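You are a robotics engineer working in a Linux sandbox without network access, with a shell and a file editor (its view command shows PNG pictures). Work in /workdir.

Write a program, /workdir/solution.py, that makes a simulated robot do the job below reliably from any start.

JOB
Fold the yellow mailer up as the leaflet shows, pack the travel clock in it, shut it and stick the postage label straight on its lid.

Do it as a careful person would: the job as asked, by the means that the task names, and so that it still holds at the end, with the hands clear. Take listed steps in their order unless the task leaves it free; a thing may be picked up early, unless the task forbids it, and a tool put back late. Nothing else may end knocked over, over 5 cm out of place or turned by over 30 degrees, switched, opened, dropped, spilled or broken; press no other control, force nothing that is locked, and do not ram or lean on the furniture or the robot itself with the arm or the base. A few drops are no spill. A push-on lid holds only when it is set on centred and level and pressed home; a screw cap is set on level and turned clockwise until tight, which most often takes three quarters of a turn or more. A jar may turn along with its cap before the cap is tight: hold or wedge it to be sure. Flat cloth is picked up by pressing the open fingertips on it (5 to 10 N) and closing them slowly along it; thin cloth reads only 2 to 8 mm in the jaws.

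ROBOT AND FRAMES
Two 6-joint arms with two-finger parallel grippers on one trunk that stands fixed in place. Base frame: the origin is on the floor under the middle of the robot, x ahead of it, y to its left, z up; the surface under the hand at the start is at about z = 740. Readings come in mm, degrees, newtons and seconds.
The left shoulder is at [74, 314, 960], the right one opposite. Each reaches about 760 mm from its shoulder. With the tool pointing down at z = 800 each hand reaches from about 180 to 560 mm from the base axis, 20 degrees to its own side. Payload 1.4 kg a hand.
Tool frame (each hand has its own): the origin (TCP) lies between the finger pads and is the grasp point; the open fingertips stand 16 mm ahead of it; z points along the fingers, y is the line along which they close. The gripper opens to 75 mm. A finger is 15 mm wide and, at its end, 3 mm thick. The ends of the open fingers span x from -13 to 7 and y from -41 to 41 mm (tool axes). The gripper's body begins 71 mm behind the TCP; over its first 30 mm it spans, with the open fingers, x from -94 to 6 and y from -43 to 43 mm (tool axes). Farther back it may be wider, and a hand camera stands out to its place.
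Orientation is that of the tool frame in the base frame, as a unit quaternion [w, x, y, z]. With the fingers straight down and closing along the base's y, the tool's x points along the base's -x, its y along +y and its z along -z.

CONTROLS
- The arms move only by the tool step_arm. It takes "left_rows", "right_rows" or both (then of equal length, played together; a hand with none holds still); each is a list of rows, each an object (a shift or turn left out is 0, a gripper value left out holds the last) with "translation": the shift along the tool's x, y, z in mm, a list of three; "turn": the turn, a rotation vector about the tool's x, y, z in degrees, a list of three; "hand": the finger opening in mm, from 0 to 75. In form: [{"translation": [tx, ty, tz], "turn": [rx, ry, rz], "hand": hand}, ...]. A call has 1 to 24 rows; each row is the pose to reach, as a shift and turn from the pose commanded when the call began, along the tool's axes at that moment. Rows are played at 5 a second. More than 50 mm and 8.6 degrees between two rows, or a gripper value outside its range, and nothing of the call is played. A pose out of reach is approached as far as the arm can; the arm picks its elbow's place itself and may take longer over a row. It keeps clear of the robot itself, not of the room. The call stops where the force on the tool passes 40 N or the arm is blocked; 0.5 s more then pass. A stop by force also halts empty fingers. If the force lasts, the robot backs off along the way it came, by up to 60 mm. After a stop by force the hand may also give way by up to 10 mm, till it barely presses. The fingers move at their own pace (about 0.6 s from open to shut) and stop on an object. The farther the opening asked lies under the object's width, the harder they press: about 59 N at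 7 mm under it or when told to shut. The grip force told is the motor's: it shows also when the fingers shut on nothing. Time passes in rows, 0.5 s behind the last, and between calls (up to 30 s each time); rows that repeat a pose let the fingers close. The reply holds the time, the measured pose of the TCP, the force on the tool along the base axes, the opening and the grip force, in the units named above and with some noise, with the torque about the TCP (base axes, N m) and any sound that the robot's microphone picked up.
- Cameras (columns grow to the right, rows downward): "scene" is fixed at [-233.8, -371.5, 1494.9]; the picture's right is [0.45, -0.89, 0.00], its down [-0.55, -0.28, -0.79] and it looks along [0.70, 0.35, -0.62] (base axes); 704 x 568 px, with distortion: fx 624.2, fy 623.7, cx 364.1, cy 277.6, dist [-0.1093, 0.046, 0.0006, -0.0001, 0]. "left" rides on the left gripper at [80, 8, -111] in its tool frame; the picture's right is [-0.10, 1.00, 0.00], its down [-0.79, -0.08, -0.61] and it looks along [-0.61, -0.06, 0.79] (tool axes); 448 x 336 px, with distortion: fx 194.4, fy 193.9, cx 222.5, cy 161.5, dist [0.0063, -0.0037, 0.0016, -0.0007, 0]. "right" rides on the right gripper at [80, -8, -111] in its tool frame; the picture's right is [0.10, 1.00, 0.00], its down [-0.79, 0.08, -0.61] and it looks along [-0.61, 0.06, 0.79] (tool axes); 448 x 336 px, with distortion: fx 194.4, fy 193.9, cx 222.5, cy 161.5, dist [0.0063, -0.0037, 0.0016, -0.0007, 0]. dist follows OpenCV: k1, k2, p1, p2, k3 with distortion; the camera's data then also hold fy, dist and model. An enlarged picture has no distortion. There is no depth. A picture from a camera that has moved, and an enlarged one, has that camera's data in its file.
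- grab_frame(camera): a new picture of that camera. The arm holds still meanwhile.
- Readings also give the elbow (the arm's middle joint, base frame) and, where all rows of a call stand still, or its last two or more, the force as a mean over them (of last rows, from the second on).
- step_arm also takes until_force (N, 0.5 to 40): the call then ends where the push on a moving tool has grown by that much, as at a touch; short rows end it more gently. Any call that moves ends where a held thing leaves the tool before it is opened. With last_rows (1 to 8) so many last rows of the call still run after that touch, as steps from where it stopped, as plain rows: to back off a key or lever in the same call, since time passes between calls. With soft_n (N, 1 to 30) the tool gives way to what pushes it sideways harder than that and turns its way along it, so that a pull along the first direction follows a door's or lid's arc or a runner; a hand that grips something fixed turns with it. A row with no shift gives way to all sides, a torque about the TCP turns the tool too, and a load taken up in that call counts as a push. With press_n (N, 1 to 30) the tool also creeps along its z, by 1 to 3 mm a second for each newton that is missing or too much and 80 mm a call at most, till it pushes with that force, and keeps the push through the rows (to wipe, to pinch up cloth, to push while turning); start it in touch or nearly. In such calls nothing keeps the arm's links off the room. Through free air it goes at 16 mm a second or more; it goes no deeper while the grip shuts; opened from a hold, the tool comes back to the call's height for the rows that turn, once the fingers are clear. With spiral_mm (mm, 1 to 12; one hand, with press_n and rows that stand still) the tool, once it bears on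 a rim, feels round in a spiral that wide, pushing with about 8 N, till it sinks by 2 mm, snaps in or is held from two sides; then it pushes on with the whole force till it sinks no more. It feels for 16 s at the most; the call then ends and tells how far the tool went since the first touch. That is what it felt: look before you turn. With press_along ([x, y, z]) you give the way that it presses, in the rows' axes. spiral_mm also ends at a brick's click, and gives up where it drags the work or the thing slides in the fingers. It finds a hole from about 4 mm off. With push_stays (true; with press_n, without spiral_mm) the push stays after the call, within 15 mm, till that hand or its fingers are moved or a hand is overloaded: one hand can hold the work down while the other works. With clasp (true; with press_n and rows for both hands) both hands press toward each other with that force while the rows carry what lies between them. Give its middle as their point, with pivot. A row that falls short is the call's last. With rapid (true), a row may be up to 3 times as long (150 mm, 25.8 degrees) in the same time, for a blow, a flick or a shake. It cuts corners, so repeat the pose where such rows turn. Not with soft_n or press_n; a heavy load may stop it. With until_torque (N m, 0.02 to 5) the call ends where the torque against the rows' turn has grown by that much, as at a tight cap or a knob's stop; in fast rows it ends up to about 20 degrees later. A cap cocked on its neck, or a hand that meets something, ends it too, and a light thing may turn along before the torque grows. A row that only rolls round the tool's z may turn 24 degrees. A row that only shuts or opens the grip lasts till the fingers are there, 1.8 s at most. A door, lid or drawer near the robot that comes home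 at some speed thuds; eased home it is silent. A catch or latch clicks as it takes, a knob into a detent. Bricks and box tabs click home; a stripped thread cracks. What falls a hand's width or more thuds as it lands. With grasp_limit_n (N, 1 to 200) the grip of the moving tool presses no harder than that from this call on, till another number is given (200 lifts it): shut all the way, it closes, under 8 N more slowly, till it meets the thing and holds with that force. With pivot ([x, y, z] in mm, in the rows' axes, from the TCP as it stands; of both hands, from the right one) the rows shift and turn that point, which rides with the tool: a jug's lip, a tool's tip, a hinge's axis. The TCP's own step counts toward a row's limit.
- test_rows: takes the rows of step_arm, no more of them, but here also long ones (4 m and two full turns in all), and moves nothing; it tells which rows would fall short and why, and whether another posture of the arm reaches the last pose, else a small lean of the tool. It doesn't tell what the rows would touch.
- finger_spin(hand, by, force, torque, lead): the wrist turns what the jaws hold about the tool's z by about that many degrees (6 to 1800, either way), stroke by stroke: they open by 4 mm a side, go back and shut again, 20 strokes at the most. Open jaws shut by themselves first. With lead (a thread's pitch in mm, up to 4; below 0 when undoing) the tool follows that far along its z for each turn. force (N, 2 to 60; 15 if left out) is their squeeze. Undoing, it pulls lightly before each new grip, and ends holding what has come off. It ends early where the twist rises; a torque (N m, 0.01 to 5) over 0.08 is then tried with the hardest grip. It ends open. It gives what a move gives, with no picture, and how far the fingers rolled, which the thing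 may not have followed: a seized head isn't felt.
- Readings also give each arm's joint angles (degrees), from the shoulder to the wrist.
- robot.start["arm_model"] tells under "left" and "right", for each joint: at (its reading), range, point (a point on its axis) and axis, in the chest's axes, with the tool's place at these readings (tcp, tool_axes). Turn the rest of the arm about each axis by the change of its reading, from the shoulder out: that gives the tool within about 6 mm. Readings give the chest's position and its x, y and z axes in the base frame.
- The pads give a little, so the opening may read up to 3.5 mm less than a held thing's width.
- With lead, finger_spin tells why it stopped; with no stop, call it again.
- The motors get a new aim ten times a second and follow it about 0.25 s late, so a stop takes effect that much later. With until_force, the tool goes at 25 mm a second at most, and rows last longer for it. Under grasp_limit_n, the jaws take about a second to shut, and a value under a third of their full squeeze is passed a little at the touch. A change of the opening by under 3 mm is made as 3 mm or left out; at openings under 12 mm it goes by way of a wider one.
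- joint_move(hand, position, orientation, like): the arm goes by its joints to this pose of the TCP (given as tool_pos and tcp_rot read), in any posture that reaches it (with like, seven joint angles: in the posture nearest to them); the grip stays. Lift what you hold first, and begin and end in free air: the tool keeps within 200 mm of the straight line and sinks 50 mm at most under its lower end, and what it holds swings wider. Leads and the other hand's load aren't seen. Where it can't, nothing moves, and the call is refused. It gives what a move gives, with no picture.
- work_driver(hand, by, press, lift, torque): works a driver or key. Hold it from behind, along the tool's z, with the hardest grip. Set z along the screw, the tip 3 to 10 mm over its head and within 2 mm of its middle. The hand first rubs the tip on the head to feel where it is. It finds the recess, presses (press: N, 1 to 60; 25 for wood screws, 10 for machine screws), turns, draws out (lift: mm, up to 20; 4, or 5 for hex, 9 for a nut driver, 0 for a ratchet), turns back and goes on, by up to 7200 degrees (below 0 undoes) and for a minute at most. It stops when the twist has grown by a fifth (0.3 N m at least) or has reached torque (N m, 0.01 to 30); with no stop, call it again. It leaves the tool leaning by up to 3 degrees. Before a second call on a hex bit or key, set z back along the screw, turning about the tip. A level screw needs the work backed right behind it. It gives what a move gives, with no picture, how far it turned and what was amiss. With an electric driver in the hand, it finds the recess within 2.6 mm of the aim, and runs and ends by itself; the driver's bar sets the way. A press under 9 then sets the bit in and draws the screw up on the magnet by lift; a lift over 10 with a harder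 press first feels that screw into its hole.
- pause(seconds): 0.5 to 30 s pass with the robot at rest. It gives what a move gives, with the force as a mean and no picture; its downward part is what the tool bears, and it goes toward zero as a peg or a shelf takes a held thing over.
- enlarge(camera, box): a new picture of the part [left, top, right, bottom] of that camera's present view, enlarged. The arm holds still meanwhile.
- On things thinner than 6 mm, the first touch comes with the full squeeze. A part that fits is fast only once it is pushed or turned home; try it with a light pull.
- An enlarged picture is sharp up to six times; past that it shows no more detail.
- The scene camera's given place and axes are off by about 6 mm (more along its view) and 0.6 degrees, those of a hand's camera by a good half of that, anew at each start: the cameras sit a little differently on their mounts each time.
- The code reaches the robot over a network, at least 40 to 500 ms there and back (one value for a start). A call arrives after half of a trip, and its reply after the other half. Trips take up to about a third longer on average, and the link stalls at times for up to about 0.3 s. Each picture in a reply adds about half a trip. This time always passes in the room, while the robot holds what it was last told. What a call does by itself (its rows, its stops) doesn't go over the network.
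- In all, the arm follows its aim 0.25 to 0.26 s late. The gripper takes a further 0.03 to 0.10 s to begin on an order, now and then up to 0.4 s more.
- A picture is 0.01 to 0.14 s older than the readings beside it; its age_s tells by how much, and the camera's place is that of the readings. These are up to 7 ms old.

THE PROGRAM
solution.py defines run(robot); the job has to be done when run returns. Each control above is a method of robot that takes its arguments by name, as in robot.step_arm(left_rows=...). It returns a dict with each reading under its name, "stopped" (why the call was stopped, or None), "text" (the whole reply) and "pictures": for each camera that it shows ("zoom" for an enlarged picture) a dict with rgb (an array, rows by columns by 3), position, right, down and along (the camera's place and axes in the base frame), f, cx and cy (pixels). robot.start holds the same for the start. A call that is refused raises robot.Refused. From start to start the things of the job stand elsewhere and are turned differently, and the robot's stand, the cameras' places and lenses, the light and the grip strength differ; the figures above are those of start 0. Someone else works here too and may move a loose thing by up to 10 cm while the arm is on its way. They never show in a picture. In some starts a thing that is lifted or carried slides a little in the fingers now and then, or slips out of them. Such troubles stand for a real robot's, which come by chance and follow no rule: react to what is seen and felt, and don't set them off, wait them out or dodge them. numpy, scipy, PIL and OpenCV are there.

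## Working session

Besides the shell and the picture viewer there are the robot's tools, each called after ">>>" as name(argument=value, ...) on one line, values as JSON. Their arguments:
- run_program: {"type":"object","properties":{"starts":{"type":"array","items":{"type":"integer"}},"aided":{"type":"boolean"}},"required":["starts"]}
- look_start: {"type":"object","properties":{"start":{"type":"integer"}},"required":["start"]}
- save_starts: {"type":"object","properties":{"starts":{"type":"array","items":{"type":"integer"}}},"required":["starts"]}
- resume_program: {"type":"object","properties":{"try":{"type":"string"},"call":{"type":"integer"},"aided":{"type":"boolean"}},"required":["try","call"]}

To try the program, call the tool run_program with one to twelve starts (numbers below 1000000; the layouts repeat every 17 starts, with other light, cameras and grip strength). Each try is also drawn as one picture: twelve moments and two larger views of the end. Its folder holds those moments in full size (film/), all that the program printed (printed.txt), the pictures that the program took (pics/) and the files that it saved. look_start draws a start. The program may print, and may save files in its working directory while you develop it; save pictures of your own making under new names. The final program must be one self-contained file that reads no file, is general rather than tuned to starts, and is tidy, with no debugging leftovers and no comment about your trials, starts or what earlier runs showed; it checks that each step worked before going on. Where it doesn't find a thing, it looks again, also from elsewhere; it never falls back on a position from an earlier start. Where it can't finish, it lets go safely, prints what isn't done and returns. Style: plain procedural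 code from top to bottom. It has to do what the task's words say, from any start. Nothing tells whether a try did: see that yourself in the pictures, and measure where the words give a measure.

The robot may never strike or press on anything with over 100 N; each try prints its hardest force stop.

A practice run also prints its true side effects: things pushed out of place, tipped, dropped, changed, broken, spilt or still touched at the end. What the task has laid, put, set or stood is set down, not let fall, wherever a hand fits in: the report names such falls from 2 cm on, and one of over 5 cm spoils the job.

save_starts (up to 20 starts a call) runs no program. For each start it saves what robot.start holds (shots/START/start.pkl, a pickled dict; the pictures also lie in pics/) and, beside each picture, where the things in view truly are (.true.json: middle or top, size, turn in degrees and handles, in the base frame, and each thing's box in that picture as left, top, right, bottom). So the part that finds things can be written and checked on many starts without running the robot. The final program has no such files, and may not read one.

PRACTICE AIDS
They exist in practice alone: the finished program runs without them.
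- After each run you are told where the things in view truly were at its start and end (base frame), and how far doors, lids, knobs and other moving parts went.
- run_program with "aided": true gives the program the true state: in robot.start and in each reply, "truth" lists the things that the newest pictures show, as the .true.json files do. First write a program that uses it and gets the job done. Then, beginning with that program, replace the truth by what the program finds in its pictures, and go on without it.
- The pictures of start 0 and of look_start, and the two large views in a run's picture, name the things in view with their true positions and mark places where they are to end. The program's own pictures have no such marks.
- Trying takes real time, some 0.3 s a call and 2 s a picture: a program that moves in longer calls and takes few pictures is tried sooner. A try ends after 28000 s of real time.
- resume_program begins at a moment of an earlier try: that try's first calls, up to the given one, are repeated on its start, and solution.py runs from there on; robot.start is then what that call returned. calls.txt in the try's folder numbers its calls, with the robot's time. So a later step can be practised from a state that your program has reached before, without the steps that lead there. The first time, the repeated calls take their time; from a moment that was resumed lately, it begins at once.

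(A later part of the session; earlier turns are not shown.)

```bash
cd /workdir && cat src/a_geom.py src/b_arm.py
```

```text
import re

import cv2
import numpy as np
from scipy.ndimage import map_coordinates
from scipy.optimize import least_squares
from scipy.spatial.transform import Rotation

SIDES = ('left', 'right')
SIGN = {'left': -1, 'right': 1}
OTHER = {'left': 'right', 'right': 'left'}
X, Y, Z = np.eye(3)
TABLE = 740.0
TIP = np.array([0.0, 0.0, 16.0])
S = {}


class Failed(Exception):
    """A step of the job could not be done."""


class Halted(Failed):
    """An arm met something or could not go where it was sent."""


# ---------------------------------------------------------------- geometry

def unit(v):
    v = np.asarray(v, float)
    return v / np.linalg.norm(v)


def cosd(a):
    return np.cos(np.radians(a))


def sind(a):
    return np.sin(np.radians(a))


def rot(axis, degrees):
    return cv2.Rodrigues(unit(axis) * np.radians(degrees))[0]


def rotvec(R):
    """Rotation vector in degrees."""
    return np.degrees(Rotation.from_matrix(R).as_rotvec())


def pose(p=(0, 0, 0), R=None):
    T = np.eye(4)
    T[:3, 3] = p
    if R is not None:
        T[:3, :3] = R
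    return T


def inv(T):
    return pose(-T[:3, :3].T @ T[:3, 3], T[:3, :3].T)


def apply(T, points):
    return np.asarray(points, float) @ T[:3, :3].T + T[:3, 3]


def twist(d):
    """Pose from a shift (mm) and a rotation vector (degrees)."""
    return pose(d[:3], cv2.Rodrigues(np.radians(np.asarray(d[3:6], float)))[0])


def untwist(T):
    return np.r_[T[:3, 3], rotvec(T[:3, :3])]


def about(point, axis, degrees):
    R = rot(axis, degrees)
    return pose(np.asarray(point, float) - R @ np.asarray(point, float), R)


def flat(x, y, yaw, z=TABLE):
    return pose([x, y, z], rot(Z, yaw))


def yaw_of(T):
    return np.degrees(np.arctan2(T[1, 0], T[0, 0]))


def wrap(angle, period=360):
    return (angle + period / 2) % period - period / 2


def axes(z, x=None, y=None):
    """Tool orientation from its z axis and the rough direction of its x or y axis."""
    z = unit(z)
    x = np.cross(y, z) if x is None else np.asarray(x, float)
    x = unit(x - z * np.dot(x, z))
    return np.stack([x, np.cross(z, x), z], 1)


def tip_at(p, R, point=TIP):
    """Tool pose that puts a point of the tool at p."""
    return pose(np.asarray(p, float) - R @ np.asarray(point, float), R)


def between(A, B, t):
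    R = A[:3, :3] @ cv2.Rodrigues(np.radians(t * rotvec(A[:3, :3].T @ B[:3, :3])))[0]
    return tip_at((1 - t) * apply(A, TIP) + t * apply(B, TIP), R)


# ---------------------------------------------------------------- arms

JOINTS = [0, 1, 3, 4, 5, 6]
STIFFNESS = np.array([80, 80, 80, 10, 10, 10.])
# The soft wrist joints trail the others, so they are commanded ahead by this share of a row.
WRIST_LEAD = np.array([0, 0, 0, .44, .44, .44])
# An arm's calibration: joint offsets, base pose, camera mount, sag per N m, link stretch.
CAL_SPREAD = np.r_[1.3, 2, 2, 3, 2, 3, 8, 5, 4, .4, .5, .4, 3.5, 3, 3.5, .3, .4, .3, .1, .15, .8, .4, .7, .7]


def chain(side, q, stretch=(0, 0)):
    """Tool pose, joint points and joint axes of the nominal arm."""
    m = S['model'][side]
    T, points, directions = pose(S['chest']), [], []
    for k in range(6):
        if k in (2, 3):
            T = T @ pose(stretch[k - 2] * unit(m['point'][k] - m['point'][k - 1]))
        points.append(apply(T, m['point'][k]))
        directions.append(T[:3, :3] @ m['axis'][k])
        T = T @ about(m['point'][k], m['axis'][k], q[k] - m['at'][k])
    return T @ m['tool'], np.array(points), np.array(directions)


def weight_torque(side, q):
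    """Rough torque of the arm's own weight on each joint."""
    T, p, a = chain(side, q)
    centres = np.array([p[0], (p[1] + p[2]) / 2, (p[2] + p[3]) / 2, p[4], p[5], apply(T, [-44, 0, -85])])
    weights = np.array([0, 1.47, .98, .47, .4, .7]) * 9.81e-3
    levers = [weights[k:] @ (centres[k:] - p[k]) for k in range(6)]
    return np.array([r[0] * a[k, 1] - r[1] * a[k, 0] for k, r in enumerate(levers)])


def true_chain(side, q, cal, torque):
    T, p, a = chain(side, q + cal[:6] + np.r_[0, cal[18:22], 0] * torque, cal[22:24])
    shoulder = pose(p[0])
    B = shoulder @ twist(cal[6:12]) @ inv(shoulder)
    return B @ T, apply(B, p), a @ B[:3, :3].T


def solve(side, goal, q):
    """Joint readings at which the tool truly stands at the goal, and how far it falls short."""
    m = S['model'][side]
    q = np.array(q, float)
    for _ in range(25):
        T, p, a = true_chain(side, q, S['cal'][side], weight_torque(side, q))
        tip = apply(T, TIP)
        miss = np.r_[apply(goal, TIP) - tip, rotvec(goal[:3, :3] @ T[:3, :3].T)]
        jac = np.c_[np.radians(np.cross(a, tip - p)), a].T
        for _ in range(2):
            step = np.linalg.solve(jac.T @ jac + 1e-3 * np.eye(6), jac.T @ miss)
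            jac = jac * ~(((q <= m['low']) & (step < 0)) | ((q >= m['high']) & (step > 0)))
        step *= min(1, 15 / max(np.abs(step).max(), 1e-9))
        q, before = np.clip(q + step, m['low'], m['high']), q
        if np.abs(q - before).max() < .05:
            break
    return q, np.linalg.norm(miss)


def joints(side):
    return np.array(S['reply'][side + '_joint angles'], float)[JOINTS]


def read_pose(side):
    w, x, y, z = S['reply'][side + '_tcp_rot']
    return pose(S['reply'][side + '_tool_pos'], Rotation.from_quat([x, y, z, w]).as_matrix())


def reading(side):
    """The arm's joint angles, their loads, and what the read pose has beyond these rounded angles."""
    q = joints(side)
    return q, weight_torque(side, q), inv(chain(side, q)[0]) @ read_pose(side)


def tool(side, read=None, cal=None):
    """Where the tool truly is, by the readings and the calibration."""
    q, torque, fine = read or reading(side)
    return true_chain(side, q, S['cal'][side] if cal is None else cal, torque)[0] @ fine


def opening(side):
    return S['reply'][side + '_opening']


def resync(side):
    S['cmd'][side] = read_pose(side)
    S['q'][side] = joints(side)
    S['aim'][side] = tool(side)
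    S['push'][side] = np.zeros(3)


def begin(robot):
    start = robot.start
    S.update(robot=robot, reply=start, chest=np.round(start['chest position']), clicks=0, locked=set(),
             angles=dict.fromkeys(NAMES[1:], 0))
    for key in ('model', 'cal', 'mount', 'cmd', 'q', 'aim', 'hand', 'way', 'lag', 'lags', 'push'):
        S[key] = {}
    for side in SIDES:
        m = start['arm_model'][side]
        limits = np.array(m['range'], float)[JOINTS]
        S['model'][side] = {
            'at': np.array(m['at'], float)[JOINTS], 'point': np.array(m['point'], float)[JOINTS],
            'axis': np.array([unit(m['axis'][j]) for j in JOINTS]), 'low': limits[:, 0] + [3, 3, 15, 3, 3, 3],
            'high': limits[:, 1] - 3,
            'tool': pose(m['tcp'], Rotation.from_matrix(np.array(m['tool_axes']).T).as_matrix())}
        S['cal'][side] = np.zeros(len(CAL_SPREAD))
        S['mount'][side] = inv(read_pose(side)) @ camera_pose(start['pictures'][side])
        S['hand'][side] = opening(side)
        S['way'][side] = np.zeros(6)
        S['lag'][side] = np.zeros((3, 6))
        S['lags'][side] = []
        resync(side)


def command(side, goal, push):
    """The joint angles to command so that the soft arm comes to rest at the goal, its fingertips pushing with that force."""
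    q = solve(side, goal, S['q'][side])[0]
    S['way'][side] = np.clip(S['way'][side] + (q - S['q'][side]) / .15, -1, 1)
    S['q'][side] = q
    friction, sag, bias = S['lag'][side]
    T, p, a = chain(side, q)
    strain = np.degrees(np.cross(a, apply(T, TIP) - p) @ push / 1000 / STIFFNESS)
    return q + friction * S['way'][side] + sag * weight_torque(side, q) + bias + strain


def learn_lag(side):
    """With the arm at rest in free air, update its joints' friction and sag."""
    q = joints(side)
    T, p, a = chain(side, q)
    now, cmd = read_pose(side), S['cmd'][side]
    jac = np.c_[np.radians(np.cross(a, now[:3, 3] - p)), a].T
    behind = np.linalg.solve(jac, np.r_[cmd[:3, 3] - now[:3, 3], rotvec(cmd[:3, :3] @ now[:3, :3].T)])
    S['lags'][side].append((behind, S['way'][side].copy(), weight_torque(side, q)))
    behind, way, torque = map(np.array, zip(*S['lags'][side]))
    for k in range(6):
        A = np.r_[np.c_[way[:, k], torque[:, k], np.ones(len(way))], np.diag([.7, .5, 1.])]
        S['lag'][side][:, k] = np.linalg.lstsq(A, np.r_[np.clip(behind[:, k], -2.5, 2.5), .15, 0, 0], rcond=None)[0]


def cut_rows(targets):
    """Cut the way through the commanded poses into rows, each with the number of targets that it has reached."""
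    rows, last = [], dict(S['cmd'])
    for i, target in enumerate(targets[:25]):
        moves = [untwist(inv(last[side]) @ T) for side, (T, _) in target.items()]
        parts = 1 + int(max(max(np.linalg.norm(d[:3]) / 47, np.linalg.norm(d[3:]) / 8.3) for d in moves))
        for k in range(1, parts + 1):
            rows.append((i + k // parts, {side: (between(last[side], T, k / parts), hand) for side, (T, hand) in target.items()}))
        last.update({side: T for side, (T, _) in target.items()})
    return rows[:24 if len(rows) <= 24 else 20]


def send(rows, options):
    """Play rows of commanded poses in one call. Gives the number of targets reached."""
    arguments = {}
    for _, row in rows:
        for side, (T, hand) in row.items():
            d = untwist(inv(S['cmd'][side]) @ T)
            arguments.setdefault(side + '_rows', []).append({'translation': d[:3].tolist(), 'turn': d[3:].tolist()})
            if hand is not None:
                arguments[side + '_rows'][-1]['hand'] = S['hand'][side] = float(np.clip(hand, 0, 75))
    S['reply'] = S['robot'].step_arm(**arguments, **options)
    S['clicks'] += 'click' in S['reply']['text']
    S['cmd'].update({side: T for side, (T, _) in rows[-1][1].items()})
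    heard()
    parted = re.search(r'row (\d+) \(\w+ hand\): the held thing left', S['reply']['stopped'] or '')
    short = re.search(r'row (\d+): [^;]*; short by ([\d.]+) mm and ([\d.]+) deg', S['reply']['text'])
    if parted:
        S['cmd'].update({side: read_pose(side) for side in rows[0][1]})
        return max(0, rows[int(parted[1]) - 1][0] - 1)
    if not (S['reply']['stopped'] or 'out of reach' in S['reply']['text']):
        return rows[-1][0]
    note('STOPPED', S['reply']['stopped'], short and short[0])
    if S['reply']['stopped'] or not short or float(short[2]) + float(short[3]) > 5:
        raise Halted('an arm was held up')
    reached, row = rows[int(short[1]) - 1]
    S['cmd'].update({side: T for side, (T, _) in row.items()})
    return reached


def play(paths, **options):
    """Play paths (side: list of (true pose, opening, push)) together."""
    goals = [{side: path[min(i, len(path) - 1)] for side, path in paths.items()} for i in range(max(map(len, paths.values())))]
    angles = []
    for goal in goals:
        angles.append({side: command(side, T, push) for side, (T, _, push) in goal.items()})
        planned(goal)
    targets = [{side: (chain(side, q[side] + WRIST_LEAD * (later[side] - q[side]))[0], goal[side][1]) for side in paths}
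               for goal, q, later in zip(goals, angles, angles[1:] + angles[-1:])]
    for side in paths:
        S['aim'][side], _, S['push'][side] = paths[side][-1]
    while targets:
        targets = targets[send(cut_rows(targets), options):]


def move(left=None, right=None, hands=(None, None), pushes=(None, None), mm=35, rows=1, hold=0, **options):
    """Move either or both tools through a pose or a list of poses, at most mm a row and at least rows a leg.

    A pose in a list may be a tuple (pose, push) or (pose, push, opening). Pushes are in the mailer's axes."""
    ways = {}
    for side, way, hand, push in zip(SIDES, (left, right), hands, pushes):
        if way is not None:
            ways[side] = [(S['aim'][side], S['push'][side], None)]
            for stop in way if isinstance(way, list) else [way]:
                T, force, gap = (stop + (hand,))[:3] if isinstance(stop, tuple) else (stop, push, hand)
                ways[side].append((T, np.zeros(3) if force is None else S['M'][:3, :3] @ force, gap))
    paths = {side: [] for side in ways}
    for i in range(1, max(map(len, ways.values()))):
        legs = {side: (way[min(i - 1, len(way) - 1)], way[min(i, len(way) - 1)]) for side, way in ways.items()}
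        count = max(rows, 1 + int(max(max(np.linalg.norm(apply(b[0], TIP) - apply(a[0], TIP)) / (mm + .01),
                                          np.linalg.norm(untwist(inv(a[0]) @ b[0])[3:]) / 7.6) for a, b in legs.values())))
        for side, (a, b) in legs.items():
            paths[side] += [(between(a[0], b[0], t), b[2], a[1] + t * (b[1] - a[1])) for t in np.arange(1, count + 1) / count]
    return play({side: path + path[-1:] * hold for side, path in paths.items()}, **options)


def go(side, way, hand=None, push=None, **options):
    return move(**{side: way}, hands=(hand, hand), pushes=(push, push), **options)


def grip(side, hand, rows=2, **options):
    return play({side: [(S['aim'][side], hand, S['push'][side])] * rows}, **options)


def wait(seconds):
    S['reply'] = S['robot'].pause(seconds=seconds)
    heard()


def hand_axes(side, heading, lean=0, tilt=0, roll=0):
    """Fingers down, leaning toward a heading (degrees inward from straight ahead), the camera behind them.

    A tilt turns the pad of the outer finger upward."""
    R = rot(Z, SIGN[side] * heading) @ rot(X, SIGN[side] * tilt) @ rot(Y, -lean) @ axes(-Z, x=-X)
    return R @ rot(Z, -SIGN[side] * roll)


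def hand_parts(gap):
    """The hand's shape in the tool frame, as the corners of convex parts."""
    def block(xs, ys, zs):
        return [(x, y, z) for x in xs for y in ys for z in zs]
    sections = [(16.5, -3, 2), (-20, -37, 9), (-38, -53, 17), (-52, -90, 27), (-66, -90, 27)]
    parts = [block((-92, 8), (-45, 45), (-66, -86)), block((-70, -18), (-26, 26), (-86, -200)),
             block((-18, 105), (-20, 20), (-104, -138))]
    for s in (-1, 1):
        parts += [[p for z, x, y in sections[k:k + 2] for p in block((x, 7.5), (s * gap / 2, s * (gap / 2 + y)), (z,))] for k in range(4)]
    return np.array(parts, float)


def wrist_points(side, T, gap=0):
    """Where the wrist would be with the tool at T; None if that is out of reach or the hand would meet the trunk."""
    q, short = solve(side, T, [SIGN[side] * 35, 50, 70, 60, 90, 0])
    corners = apply(T, hand_parts(gap).reshape(-1, 3))
    if short > 1 or ((corners[:, 0] < 170) & (corners[:, 2] < 855)).any():
        return None
    return np.r_[chain(side, q)[1][3:], apply(T, [[-44, 0, -70], [50, 0, -120]])]
```

```bash
cd /workdir && cat src/c_vis.py src/d_blank.py src/e_cal.py
```

```text
# ---------------------------------------------------------------- cameras

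def camera_pose(picture):
    R = np.array([picture['right'], picture['down'], picture['along']], float).T
    return pose(picture['position'], Rotation.from_matrix(R).as_matrix())


def pixels(view, c):
    """Pixels of points given in the camera's frame."""
    depth = np.maximum(c[..., 2], 1)
    x, y = np.clip(c[..., 0] / depth, -1.7, 1.7), np.clip(c[..., 1] / depth, -1.7, 1.7)
    if view.get('dist') is not None:
        k1, k2, p1, p2, k3 = view['dist']
        r2 = np.minimum(x * x + y * y, 2.5)
        g = 1 + k1 * r2 + k2 * r2 ** 2 + k3 * r2 ** 3
        x, y = x * g + 2 * p1 * x * y + p2 * (r2 + 2 * x * x), y * g + p1 * (r2 + 2 * y * y) + 2 * p2 * x * y
    return np.stack([view['f'] * x + view['cx'], view.get('fy', view['f']) * y + view['cy']], -1)


def project(view, points):
    return pixels(view, apply(inv(view['pose']), points))


def rays(view, points):
    """Directions through pixels, in the camera's frame."""
    K = np.array([[view['f'], 0, view['cx']], [0, view.get('fy', view['f']), view['cy']], [0, 0, 1.]])
    dist = np.array(view['dist'], float) if view.get('dist') is not None else None
    q = cv2.undistortPoints(np.asarray(points, float).reshape(-1, 1, 2), K, dist)[:, 0]
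    return np.c_[q, np.ones(len(q))]


def on_level(view, points, z):
    """Where the rays through pixels meet the level z."""
    d = rays(view, points) @ view['pose'][:3, :3].T
    return view['pose'][:3, 3] + d * ((z - view['pose'][2, 3]) / d[:, 2])[:, None]


def eye(side, read=None, cal=None):
    """Where the hand's camera truly is."""
    cal = S['cal'][side] if cal is None else cal
    return tool(side, read, cal) @ twist(cal[12:18]) @ S['mount'][side]


def look(camera, box=None):
    """A new picture, with the calibrated pose of its camera."""
    if box is None:
        view = dict(S['robot'].grab_frame(camera=camera)['pictures'][camera])
    else:
        view = dict(S['robot'].enlarge(camera=camera, box=[int(v) for v in box])['pictures']['zoom'])
    view['name'] = camera
    if camera == 'scene':
        view['pose'] = camera_pose(view)
    else:
        view['pose'], view['read'] = eye(camera), reading(camera)
    view['tools'] = {side: (tool(side), opening(side), joints(side)) for side in SIDES}
    keep(view)
    return view


def sample(image, q):
    return map_coordinates(image, [q[..., 1], q[..., 0]], order=1, mode='nearest')


# ---------------------------------------------------------------- the mailer

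# The mailer's frame: origin under the middle of its floor, x to the right, y toward the lid.
CARD = 3.0


def mirrored(half):
    return half + [(-x, y) for x, y in half[::-1]]


def make_panels():
    """name: (parent, point on the crease, axis that folds it up, outline), all on the flat blank."""
    panels = {
        'floor': (None, None, None, mirrored([(88.2, -51.5), (88.2, 51.5)])),
        'front': ('floor', (0, -51.5), -X, mirrored([(3, -89.2), (8, -92.2), (11.1, -99.6), (86.3, -99.6), (86.3, -51.5)])),
        'back': ('floor', (0, 51.5), X, mirrored([(86.3, 51.5), (86.3, 100.7)])),
        'lid': ('back', (0, 99.6), X, mirrored([(78.2, 99.6), (78.2, 200.5)])),
        'tuck': ('lid', (0, 199), X, mirrored([(72.8, 199), (72.8, 220.6), (71.2, 228.4), (66, 235.9), (59.9, 240), (50.8, 241.9)]))}
    sides = {
        'outer': ('floor', 88.2, [(88.2, -51.5), (95.3, -53), (137.8, -53), (137.8, 53), (95.3, 53), (88.2, 51.5)]),
        'top': ('outer', 136.2, [(136.2, -48.8), (143.1, -48.8), (143.1, 48.8), (136.2, 48.8)]),
        'inner': ('top', 143.1, [(143.1, -48.8), (150, -48.6), (190.4, -45.7), (190.4, -10.1), (193.3, -8), (193.3, 8),
                                 (190.4, 10.1), (190.4, 45.7), (150, 48.6), (143.1, 48.8)]),
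        'front ear': ('front', 84.9, [(84.9, -97.6), (108.2, -96.2), (133.1, -81.8), (133.1, -59), (129.3, -55.2), (84.9, -55.2)]),
        'back ear': ('back', 84.9, [(84.9, 55.2), (129.3, 55.2), (133.1, 59), (133.1, 81.8), (108.2, 96.2), (84.9, 97.6)]),
        'wing': ('lid', 76.6, [(76.6, 103), (83.8, 103.9), (89.4, 106.7), (97.5, 113.6), (104.1, 122), (110.3, 131.9),
                               (116.8, 145), (116.8, 179.4), (76.6, 194.2)])}
    for side in SIDES:
        s = SIGN[side]
        for name, (parent, x, outline) in sides.items():
            parent = parent if parent in panels else side + ' ' + parent
            panels[side + ' ' + name] = (parent, (s * x, 0), -s * Y, [(s * x, y) for x, y in outline][::s])
    return panels


PANELS = make_panels()


def panel_poses(angles):
    """For each panel, the pose that takes it from the flat blank to its place at these crease angles."""
    poses = {}
    for name, (parent, point, axis, _) in PANELS.items():
        poses[name] = poses[parent] @ about([*point, CARD / 2], axis, angles.get(name, 0)) if parent else np.eye(4)
    return poses


def on_blank(x, y):
    return any(cv2.pointPolygonTest(np.float32(p[3]), (float(x), float(y)), False) >= 0 for p in PANELS.values())


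def edge_points(outline, step):
    """Points along an outline, each with its outward normal."""
    outline = np.array(outline, float)
    points = []
    for a, b in zip(outline, np.roll(outline, -1, 0)):
        length = np.linalg.norm(b - a)
        count = int(length / step + .3) if length > 7 else 0
        points += [[*(a + (b - a) * (k + .5) / count), (b - a)[1] / length, (a - b)[0] / length] for k in range(count)]
    return points


def blank_rim():
    rim = np.array([e for p in PANELS.values() for e in edge_points(p[3], 5)
                    if not any(on_blank(e[0] + d * e[2], e[1] + d * e[3]) for d in (2, 5))])
    return np.c_[rim[:, :2], np.full(len(rim), CARD)], np.c_[rim[:, 2:], np.zeros(len(rim))]


RIM, RIM_OUT = blank_rim()


def yellow_mask(view):
    hsv = cv2.cvtColor(cv2.GaussianBlur(view['rgb'], (0, 0), .8), cv2.COLOR_RGB2HSV)
    return (hsv[..., 0] > 14) & (hsv[..., 0] < 34) & (hsv[..., 1] > 130) & (hsv[..., 2] > 60)


def search_blank(views):
    """Rough pose of the flat blank: the best overlap of its shape with the yellow in the pictures."""
    cell = 4
    x, y = np.meshgrid(np.arange(0, 900, cell), np.arange(-600, 700, cell))
    ground = np.dstack([x, y, np.full(x.shape, TABLE + CARD)])
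    votes = np.zeros(x.shape, np.float32)
    for view in views:
        vote = np.where(yellow_mask(view), 1., -1. * (view['rgb'].min(2) > 100)).astype(np.float32)
        q = project(view, ground).astype(np.float32)
        votes += cv2.remap(vote, q[..., 0], q[..., 1], cv2.INTER_LINEAR)
    best = (0, None)
    for yaw in range(0, 360, 3):
        shape = np.zeros((131, 131), np.float32)
        for panel in PANELS.values():
            cv2.fillPoly(shape, [np.int32(np.array(panel[3]) @ rot(Z, yaw)[:2, :2].T / cell + 65.5)], 1)
        _, score, _, (col, row) = cv2.minMaxLoc(cv2.filter2D(votes, -1, shape / shape.sum(), borderType=cv2.BORDER_CONSTANT))
        if score > best[0]:
            best = (score, flat(x[row, col], y[row, col], yaw))
    return best[1] if best[0] > .4 else None


def strongest(profile, steps):
    """Place and height of each profile's peak."""
    k, i = np.clip(profile.argmax(1), 1, profile.shape[1] - 2), np.arange(len(profile))
    bend = np.minimum(profile[i, k - 1] - 2 * profile[i, k] + profile[i, k + 1], -1e-6)
    return steps[k] + (steps[1] - steps[0]) * np.clip(.5 * (profile[i, k - 1] - profile[i, k + 1]) / bend, -1, 1), profile[i, k]


def fit_blank(view, M, reaches=(25, 15, 8, 4, 3)):
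    """Fit the flat blank's rim in one picture. Gives its pose in the camera's frame and that pose's weights."""
    rgb = view['rgb'].astype(np.float32)
    tint = cv2.GaussianBlur(rgb[..., :2].mean(2) - rgb[..., 2], (0, 0), .6)
    mask = yellow_mask(view)
    if mask.sum() < 1000:
        return None
    level, light, size = np.median(tint[mask]), rgb.max(2), np.array(tint.shape[::-1])
    C = inv(view['pose']) @ M
    for reach in reaches:
        q = pixels(view, apply(C, RIM))
        along = pixels(view, apply(C, RIM + np.cross(Z, RIM_OUT))) - q
        normal = along[:, ::-1] * [-1, 1] / (np.linalg.norm(along, axis=1)[:, None] + 1e-9)
        steps = np.arange(-reach - 3, reach + 3.1, .5)
        line = q[:, None] + steps[:, None] * normal[:, None]
        t, b = sample(tint, line), sample(light, line)
        shift, height = strongest((t[:, 4:-8] - t[:, 8:-4]) * (b[:, 12:] > .6 * b[:, :-12]), steps[6:-6])
        edge = q + shift[:, None] * normal
        ok = (height > .25 * level) & (apply(C, RIM)[:, 2] > 20) & (edge > 3).all(1) & (edge < size - 4).all(1)
        if ok.sum() < 25:
            return None

        def misses(d):
            return np.r_[((pixels(view, apply(C @ twist(d), RIM[ok])) - edge[ok]) * normal[ok]).sum(1), .02 * d]
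        fit = least_squares(misses, np.zeros(6), loss='cauchy', f_scale=max(.4, reach / 6))
        C = C @ twist(fit.x)
    if (np.abs(fit.fun[:-6]) < .5).sum() < max(25, .65 * ok.sum()):
        return None
    return C, np.linalg.inv(fit.jac.T @ fit.jac) * .5 ** 2


# ---------------------------------------------------------------- calibration

def finger_corners(gap):
    """The corners of the two fingertips that stand out in the hand camera's picture."""
    return np.array([[5.8, -gap / 2 - 1.3, 16], [5.8, gap / 2 + 1.3, 16]])


def sight_fingertips(side):
    """Rays from the hand's camera to its two fingertips, or None against a dark background."""
    corners = apply(inv(S['mount'][side]), finger_corners(opening(side)))
    col, row = pixels(S['robot'].start['pictures'][side], corners).mean(0)
    view = look(side, [col - 76, row - 57, col + 76, row + 57])
    zoom = view['f'] / S['robot'].start['pictures'][side]['f']
    found = []
    for q in pixels(view, corners):
        left, top = np.maximum(q - zoom * np.array([20, 18]), 0).astype(int)
        patch = view['rgb'][top:top + int(42 * zoom), left:left + int(40 * zoom)].max(2)
        patch = cv2.resize(cv2.GaussianBlur(patch, (0, 0), .7), None, fx=3, fy=3, interpolation=cv2.INTER_CUBIC)
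        dark, bright = np.percentile(patch, [5, 70])
        labels = cv2.connectedComponents(np.uint8(patch < (dark + bright) / 2))[1]
        if bright - dark < 40 or not labels[-1].any():
            return None
        rows, cols = np.nonzero(labels == np.bincount(labels[-1][labels[-1] > 0]).argmax())
        if rows.min() == 0:
            return None
        found.append([left + (cols[rows < rows.min() + 3 * zoom].mean() + .5) / 3 - .5, top + rows.min() / 3 - .5])
    seen = rays(view, found)[:, :2]
    expected = corners[:, :2] / corners[:, 2:]
    gap = np.abs(np.diff(seen - expected, axis=0)[0])
    return (seen, opening(side)) if gap[0] < .06 and gap[1] < .015 else None


def fit_calibration(sights, tips):
    """Fit both arms' errors, their cameras' mounts and the blank's place to all sightings."""
    count, M0 = len(CAL_SPREAD), S['M']

    def arm_misses(side, x, M):
        cal = x * CAL_SPREAD
        misses = [x] + [weight @ untwist(inv(eye(side, read, cal) @ C) @ M) for read, C, weight in sights[side]]
        for seen, gap in tips[side]:
            c = apply(inv(twist(cal[12:18]) @ S['mount'][side]), finger_corners(gap))
            misses.append((c[:, :2] / c[:, 2:] - seen).ravel() / .0012)
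        return np.concatenate(misses)

    def misses(x):
        M = M0 @ flat(*x[-3:], z=0)
        return np.r_[arm_misses('left', x[:count], M), arm_misses('right', x[count:-3], M), x[-3:] / 30]
    first = np.r_[S['cal']['left'] / CAL_SPREAD, S['cal']['right'] / CAL_SPREAD, 0, 0, 0]
    fit = least_squares(misses, first, loss='soft_l1', f_scale=2.5, max_nfev=15)
    S['M'] = M0 @ flat(*fit.x[-3:], z=0)
    for side, x in zip(SIDES, (fit.x[:count], fit.x[count:-3])):
        before = tool(side)
        S['cal'][side] = x * CAL_SPREAD
        S['aim'][side] = tool(side) @ inv(before) @ S['aim'][side]
    note('cal', round(fit.cost), len(fit.fun), S['M'][:3, 3], yaw_of(S['M']), S['cal']['left'][:6], S['cal']['right'][:6])


def lookout(side, heading=40):
    return tip_at([290, -SIGN[side] * 210 + 30, 945], hand_axes(side, heading, -5))


def find_blank():
    for heading in (40, 10, 70):
        move(lookout('left', heading), lookout('right', heading), hands=(75, 75))
        for side in SIDES:
            learn_lag(side)
        views = [look(side) for side in SIDES]
        rough = search_blank(views)
        for view in views:
            fit = fit_blank(view, rough) if rough is not None else None
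            if fit:
                T = view['pose'] @ fit[0]
                S['M'] = flat(T[0, 3], T[1, 3], yaw_of(T))
                note('found', S['M'][:2, 3], round(yaw_of(T), 1))
                return views
    raise Failed('the flat mailer was not found')


def tour(side, count, height):
    """Look at the flat blank from several postures of one arm. Gives the pictures and sightings of the fingertips."""
    views, tips = [], []
    middle = flat(*np.clip(S['M'][:2, 3], [345, 20], [385, 130]), -90) @ inv(S['M'])
    for x, y, z, *posture in [(100, 0, 100, 45, 28, 0), (80, 0, 50, 0, 30, 15), (60, 40, 55, 25, 0, 0), (45, 20, 40, 90, 34, 0),
                              (40, 0, 60, 90, 34, 25), (45, 120, 50, 90, 35, 0), (90, 100, 60, 5, 20, 20), (150, 10, 55, 0, 5, 10),
                              (130, 0, 45, 75, 30, -10), (70, 40, 95, 90, 50, 0), (30, 30, 70, 90, 32, -35)][:count]:
        go(side, middle @ at(side, (x, y, z + height), *posture), hold=1)
        learn_lag(side)
        views.append(look(side))
        if len(tips) < 2:
            tips += filter(None, [sight_fingertips(side)])
    go(side, lookout(side))
    return views, tips


def sight_blank(view):
    """The arm's readings for a picture, the blank's pose before its camera and the weights of that pose; or None."""
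    fit = fit_blank({**view, 'pose': eye(view['name'], view['read'])}, S['M'])
    for tilt in ((5, 0), (-5, 0), (0, 5), (0, -5)):
        fit = fit or fit_blank({**view, 'pose': view['pose'] @ twist([0, 0, 0, *tilt, 0])}, S['M'])
    slack = np.diag([.4, .4, .3, .08, .08, .08]) ** 2
    return fit and (view['read'], fit[0], np.linalg.cholesky(np.linalg.inv(fit[1] + slack)).T)


def calibrate(count, height):
    """Calibrate both arms on the flat blank. The resting hand watches that the blank stays where it is meanwhile."""
    for _ in range(4):
        find_blank()
        views, tips, still = {}, {}, True
        for side in SIDES:
            before = look(OTHER[side])
            views[side], tips[side] = tour(side, count, height)
            after = look(OTHER[side])
            changed = (yellow_mask(before) != yellow_mask(after)) & (hand_mask(before) + hand_mask(after) == 0)
            still = still and cv2.erode(np.uint8(changed), np.ones((3, 3))).sum() < .02 * yellow_mask(before).sum()
        for _ in range(2 * still):
            sights = {side: list(filter(None, map(sight_blank, views[side]))) for side in SIDES}
            note('sights', [(len(sights[side]), len(tips[side])) for side in SIDES])
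            fit_calibration(sights, tips)
            if all(len(sights[side]) >= .75 * count and tips[side] for side in SIDES):
                return
    raise Failed('the arms could not be calibrated')
```

```bash
cd /workdir && cat src/f_fit.py
```

```text
# ---------------------------------------------------------------- following the mailer's shape

NAMES = list(PANELS)


def panel_map():
    """The number of the panel at each square millimetre of the flat blank."""
    raster = np.full((501, 501), -1, np.int32)
    for k, name in enumerate(NAMES):
        cv2.fillPoly(raster, [np.int32(np.array(PANELS[name][3]) + 250.5)], k)
    return raster


PANEL_MAP = panel_map()


def panel_at(points):
    cell = np.clip(points[..., :2] + 250.5, 0, 500).astype(int)
    return PANEL_MAP[cell[..., 1], cell[..., 0]]


def panel_edges():
    """Points on all panels' outlines: place, outward normal, panel, and the crease that they lie on or -1."""
    rows = np.array([[*e, k] for k, name in enumerate(NAMES) for e in edge_points(PANELS[name][3], 5)])
    own, beyond = rows[:, 4].astype(int), panel_at(rows[:, :2] + 3.5 * rows[:, 2:4])
    parents = np.array([NAMES.index(PANELS[name][0] or 'floor') for name in NAMES])
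    crease = np.where(beyond < 0, -1, np.where(parents[own] == beyond, own, np.where(parents[beyond] == own, beyond, -1)))
    return np.c_[rows[:, :2], np.full(len(rows), CARD / 2)], np.c_[rows[:, 2:4], np.zeros(len(rows))], own, crease


EDGE, EDGE_OUT, EDGE_PANEL, EDGE_CREASE = panel_edges()


def fill_convex(mask, view, points, value=1):
    c = apply(inv(view['pose']), points)
    if (c[:, 2] > 5).any():
        cv2.fillConvexPoly(mask, cv2.convexHull(np.int32(np.round(pixels(view, c)))), value)


def hand_mask(view):
    """Where the two hands are in a picture."""
    mask = np.zeros(view['rgb'].shape[:2], np.uint8)
    for side, (T, gap, _) in view['tools'].items():
        for k, part in enumerate(hand_parts(gap)):
            if side != view['name'] or k not in (1, 2):
                fill_convex(mask, view, apply(T, part))
    return cv2.dilate(mask, np.ones((7, 7), np.uint8))


def prepare(view):
    rgb = cv2.GaussianBlur(view['rgb'].astype(np.float32), (0, 0), .6)
    light = rgb[..., :2].mean(2) + 10
    view['tint'] = np.clip(((light - 10 - rgb[..., 2]) / light - .22) / .36, 0, 1)
    view['shade'], view['yellow'], view['hands'] = np.log(light), yellow_mask(view), hand_mask(view)
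    return view


def placed_edges(angles, faces, chosen=slice(None)):
    """The edge points on the given faces (+1: the inside) and their outward normals, in the mailer's frame."""
    T = np.array(list(panel_poses(angles).values()))[EDGE_PANEL[chosen]]
    points = EDGE[chosen] + np.outer(faces, Z) * CARD / 2
    return np.einsum('nij,nj->ni', T[:, :3, :3], points) + T[:, :3, 3], np.einsum('nij,nj->ni', T[:, :3, :3], EDGE_OUT[chosen])


def shape_mask(view, M, angles):
    """Where the mailer should be in a picture."""
    mask = np.zeros(view['yellow'].shape, np.uint8)
    for name, T in panel_poses(angles).items():
        for z in (0, CARD / 2, CARD):
            cv2.fillPoly(mask, [np.int32(project(view, apply(M @ T, [(x, y, z) for x, y in PANELS[name][3]])) * 8)], 1, shift=3)
    return mask


def shown_edges(view, M, angles):
    """The edge points that a picture should show: numbers, faces, pixels, outward directions, and which are on the outline."""
    eye, backs = apply(inv(M), view['pose'][:3, 3]), [inv(T) for T in panel_poses(angles).values()]
    eyes = np.array([apply(B, eye) for B in backs]) - Z * CARD / 2
    near = np.sign(eyes[EDGE_PANEL, 2])
    points, out = placed_edges(angles, near)
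    bent = np.array([abs(angles.get(name, 0)) > 30 for name in NAMES] + [True])
    ok = bent[EDGE_CREASE] & (np.abs(eyes[EDGE_PANEL, 2]) > .04 * np.linalg.norm(points - eye, axis=1))
    for k, B in enumerate(backs):
        p = apply(B, points) - Z * CARD / 2
        crossing = p + (eyes[k] - p) * (p[:, 2] / (p[:, 2] - eyes[k, 2] + 1e-9))[:, None]
        ok &= ~((p[:, 2] * eyes[k, 2] < 0) & (panel_at(crossing) == k))
    faces = np.where((((eye - points) * out).sum(1) > 0) & (EDGE_CREASE < 0), 0, near)
    points = placed_edges(angles, faces)[0]
    C = inv(view['pose']) @ M
    q = pixels(view, apply(C, points))
    ok &= (apply(C, points)[:, 2] > 20) & (q > 6).all(1) & (q < np.array(view['tint'].shape[::-1]) - 7).all(1)
    chosen = np.nonzero(ok)[0]
    chosen = chosen[view['hands'][np.int32(q[chosen, 1]), np.int32(q[chosen, 0])] == 0]
    points, out, q = points[chosen], out[chosen], q[chosen]
    face_normals = np.array([B[2, :3] for B in backs])[EDGE_PANEL[chosen]]
    normal = (pixels(view, apply(C, points + np.cross(face_normals, out))) - q)[:, ::-1] * [-1, 1] * near[chosen, None]
    normal /= np.linalg.norm(normal, axis=1)[:, None] + 1e-9
    return chosen, faces[chosen], q, normal, sample(shape_mask(view, M, angles), q + 2 * normal) == 0


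def edge_steps(view, q, normal, outline, reach):
    """Along each normal, where the yellow ends (on the outline) or its shade changes (within it), and how clearly."""
    steps = np.arange(-reach - 1, reach + 1.1, .5)
    line = q[:, None] + steps[:, None] * normal[:, None]
    tint, shade = sample(view['tint'], line), sample(view['shade'], line)
    fall = np.where(outline[:, None], tint[:, :-4] - tint[:, 4:], 1.5 * np.abs(shade[:, :-4] - shade[:, 4:]) * tint[:, :-4] * tint[:, 4:])
    return strongest(fall * (1 - .3 * np.abs(steps[2:-2]) / reach), steps[2:-2])


def match(view, M, angles):
    """How well a shape of the mailer covers the yellow in a picture and lies on its edges."""
    _, _, q, normal, outline = shown_edges(view, M, angles)
    edges = (np.minimum(edge_steps(view, q, normal, outline, 2)[1], .3) - .15)[~outline].sum() / .15 if len(q) else 0
    return 3 * edges - ((shape_mask(view, M, angles) != view['yellow']) & (view['hands'] == 0)).sum()


def scan_crease(views, name, candidates):
    """Set a crease to the angle that fits the pictures best."""
    S['angles'][name] = float(max(candidates, key=lambda a: sum(match(v, S['M'], {**S['angles'], name: a}) for v in views)))


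def refine(views, loose, reaches=(10, 6, 4, 3)):
    """Fit the mailer's place and its creases, the loose ones above all, to the pictures. Gives the share of the outline found."""
    M0, angles0 = S['M'], dict(S['angles'])
    names = [name for name in NAMES[1:] if (angles0[name] or name in loose) and name not in S['locked']]
    x = np.zeros(3 + len(names) + 6 * len(views))
    scale = np.r_[20, 20, 10, [8 if name in loose else 3 for name in names], [1, 1, 1, .25, .25, .25] * len(views)]

    def unpack(x):
        cameras = [v['pose'] @ twist(d) for v, d in zip(views, x[3 + len(names):].reshape(-1, 6))]
        return M0 @ flat(*x[:3], z=0), {**angles0, **{n: angles0[n] + d for n, d in zip(names, x[3:])}}, cameras

    def misses(x):
        M, angles, cameras = unpack(x)
        return np.concatenate([((pixels(v, apply(inv(C) @ M, placed_edges(angles, faces, chosen)[0])) - q) * normal).sum(1)
                               for v, C, (chosen, faces, q, normal, _) in zip(views, cameras, found)])
    for reach in reaches:
        M, angles, cameras = unpack(x)
        found, shown = [], 1
        for view, C in zip(views, cameras):
            chosen, faces, q, normal, outline = shown_edges({**view, 'pose': C}, M, angles)
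            shift, height = edge_steps(view, q, normal, outline, reach)
            found.append([a[height > .2] for a in (chosen, faces, q + shift[:, None] * normal, normal, outline)])
            shown += outline.sum()
        outline = np.concatenate([f[4] for f in found])
        r = misses(x)
        jac = np.array([(misses(x + .01 * e) - r) / .01 for e in np.eye(len(x))]).T
        step = np.zeros(len(x))
        for width in np.geomspace(reach, max(.8, reach / 4), 8):
            w = np.where(outline, 1, .25 * (reach < 5)) / (1 + ((r + jac @ step) / width) ** 2) ** 2
            step = -np.linalg.solve(jac.T * w @ jac + np.diag(6 / scale ** 2), jac.T @ (w * r) + 6 * x / scale ** 2)
        x = x + step
    S['M'], S['angles'], _ = unpack(x)
    return (np.abs(misses(x))[outline] < 1.5).sum() / shown


def relocate(views):
    """Search a wide area for the mailer in its known shape."""
    points = placed_edges(S['angles'], np.zeros(len(EDGE)))[0][::5]
    shifts = np.array([(x, y, 0) for x in range(-150, 151, 6) for y in range(-150, 151, 6)])
    votes = [cv2.GaussianBlur(np.where(v['hands'], .7, v['yellow']).astype(np.float32), (0, 0), 3) for v in views]
    best = (0, S['M'])
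    for turn in range(-48, 49, 6):
        M = S['M'] @ flat(0, 0, turn, 0)
        score = sum(sample(vote, project(v, apply(M, points) + shifts[:, None])).mean(1) for v, vote in zip(views, votes))
        best = max(best, (score.max(), pose(shifts[score.argmax()]) @ M), key=lambda b: b[0])
    S['M'] = best[1]


def stray_share(views):
    """The share of the mailer's yellow that lies outside its fitted shape."""
    stray, whole = 0, 1
    for view in views:
        shape = shape_mask(view, S['M'], S['angles'])
        parts = cv2.connectedComponents(np.uint8(view['yellow'] & (view['hands'] == 0)))[1]
        mailer = (parts > 0) & np.isin(parts, parts[shape > 0])
        stray += (mailer & (cv2.dilate(shape, np.ones((7, 7))) == 0)).sum()
        whole += mailer.sum()
    return stray / whole


def survey(views, ranges, shapes):
    """Bring the mailer's place and its creases up to date, and tell how well they fit the pictures (1 at best).

    ranges tells which creases may have moved and how far; the shapes are tried in turn until one fits."""
    M, results = S['M'], []
    for wide, angles in [(wide, angles) for wide in (False, True) for angles in shapes]:
        S['M'], S['angles'] = M, dict(angles)
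        if wide:
            relocate(views)
        refine(views, (), (16, 10, 6))
        for name in NAMES:
            if name in ranges and name not in S['locked']:
                scan_crease(views, name, np.arange(ranges[name][0], ranges[name][1] + 1, 4))
        results.append((refine(views, ranges) - 3 * stray_share(views), S['M'], S['angles']))
        fitted(results[-1][0], stray_share(views), inv(M) @ S['M'])
        if results[-1][0] > .85:
            break
    score, S['M'], S['angles'] = max(results, key=lambda r: r[0])
    return score


def on_panel(name, x, y, z=CARD / 2, angles=None):
    """The frame of a panel at a point of it, in the base frame."""
    return S['M'] @ panel_poses({**S['angles'], **(angles or {})})[name] @ pose([x, y, z])
```

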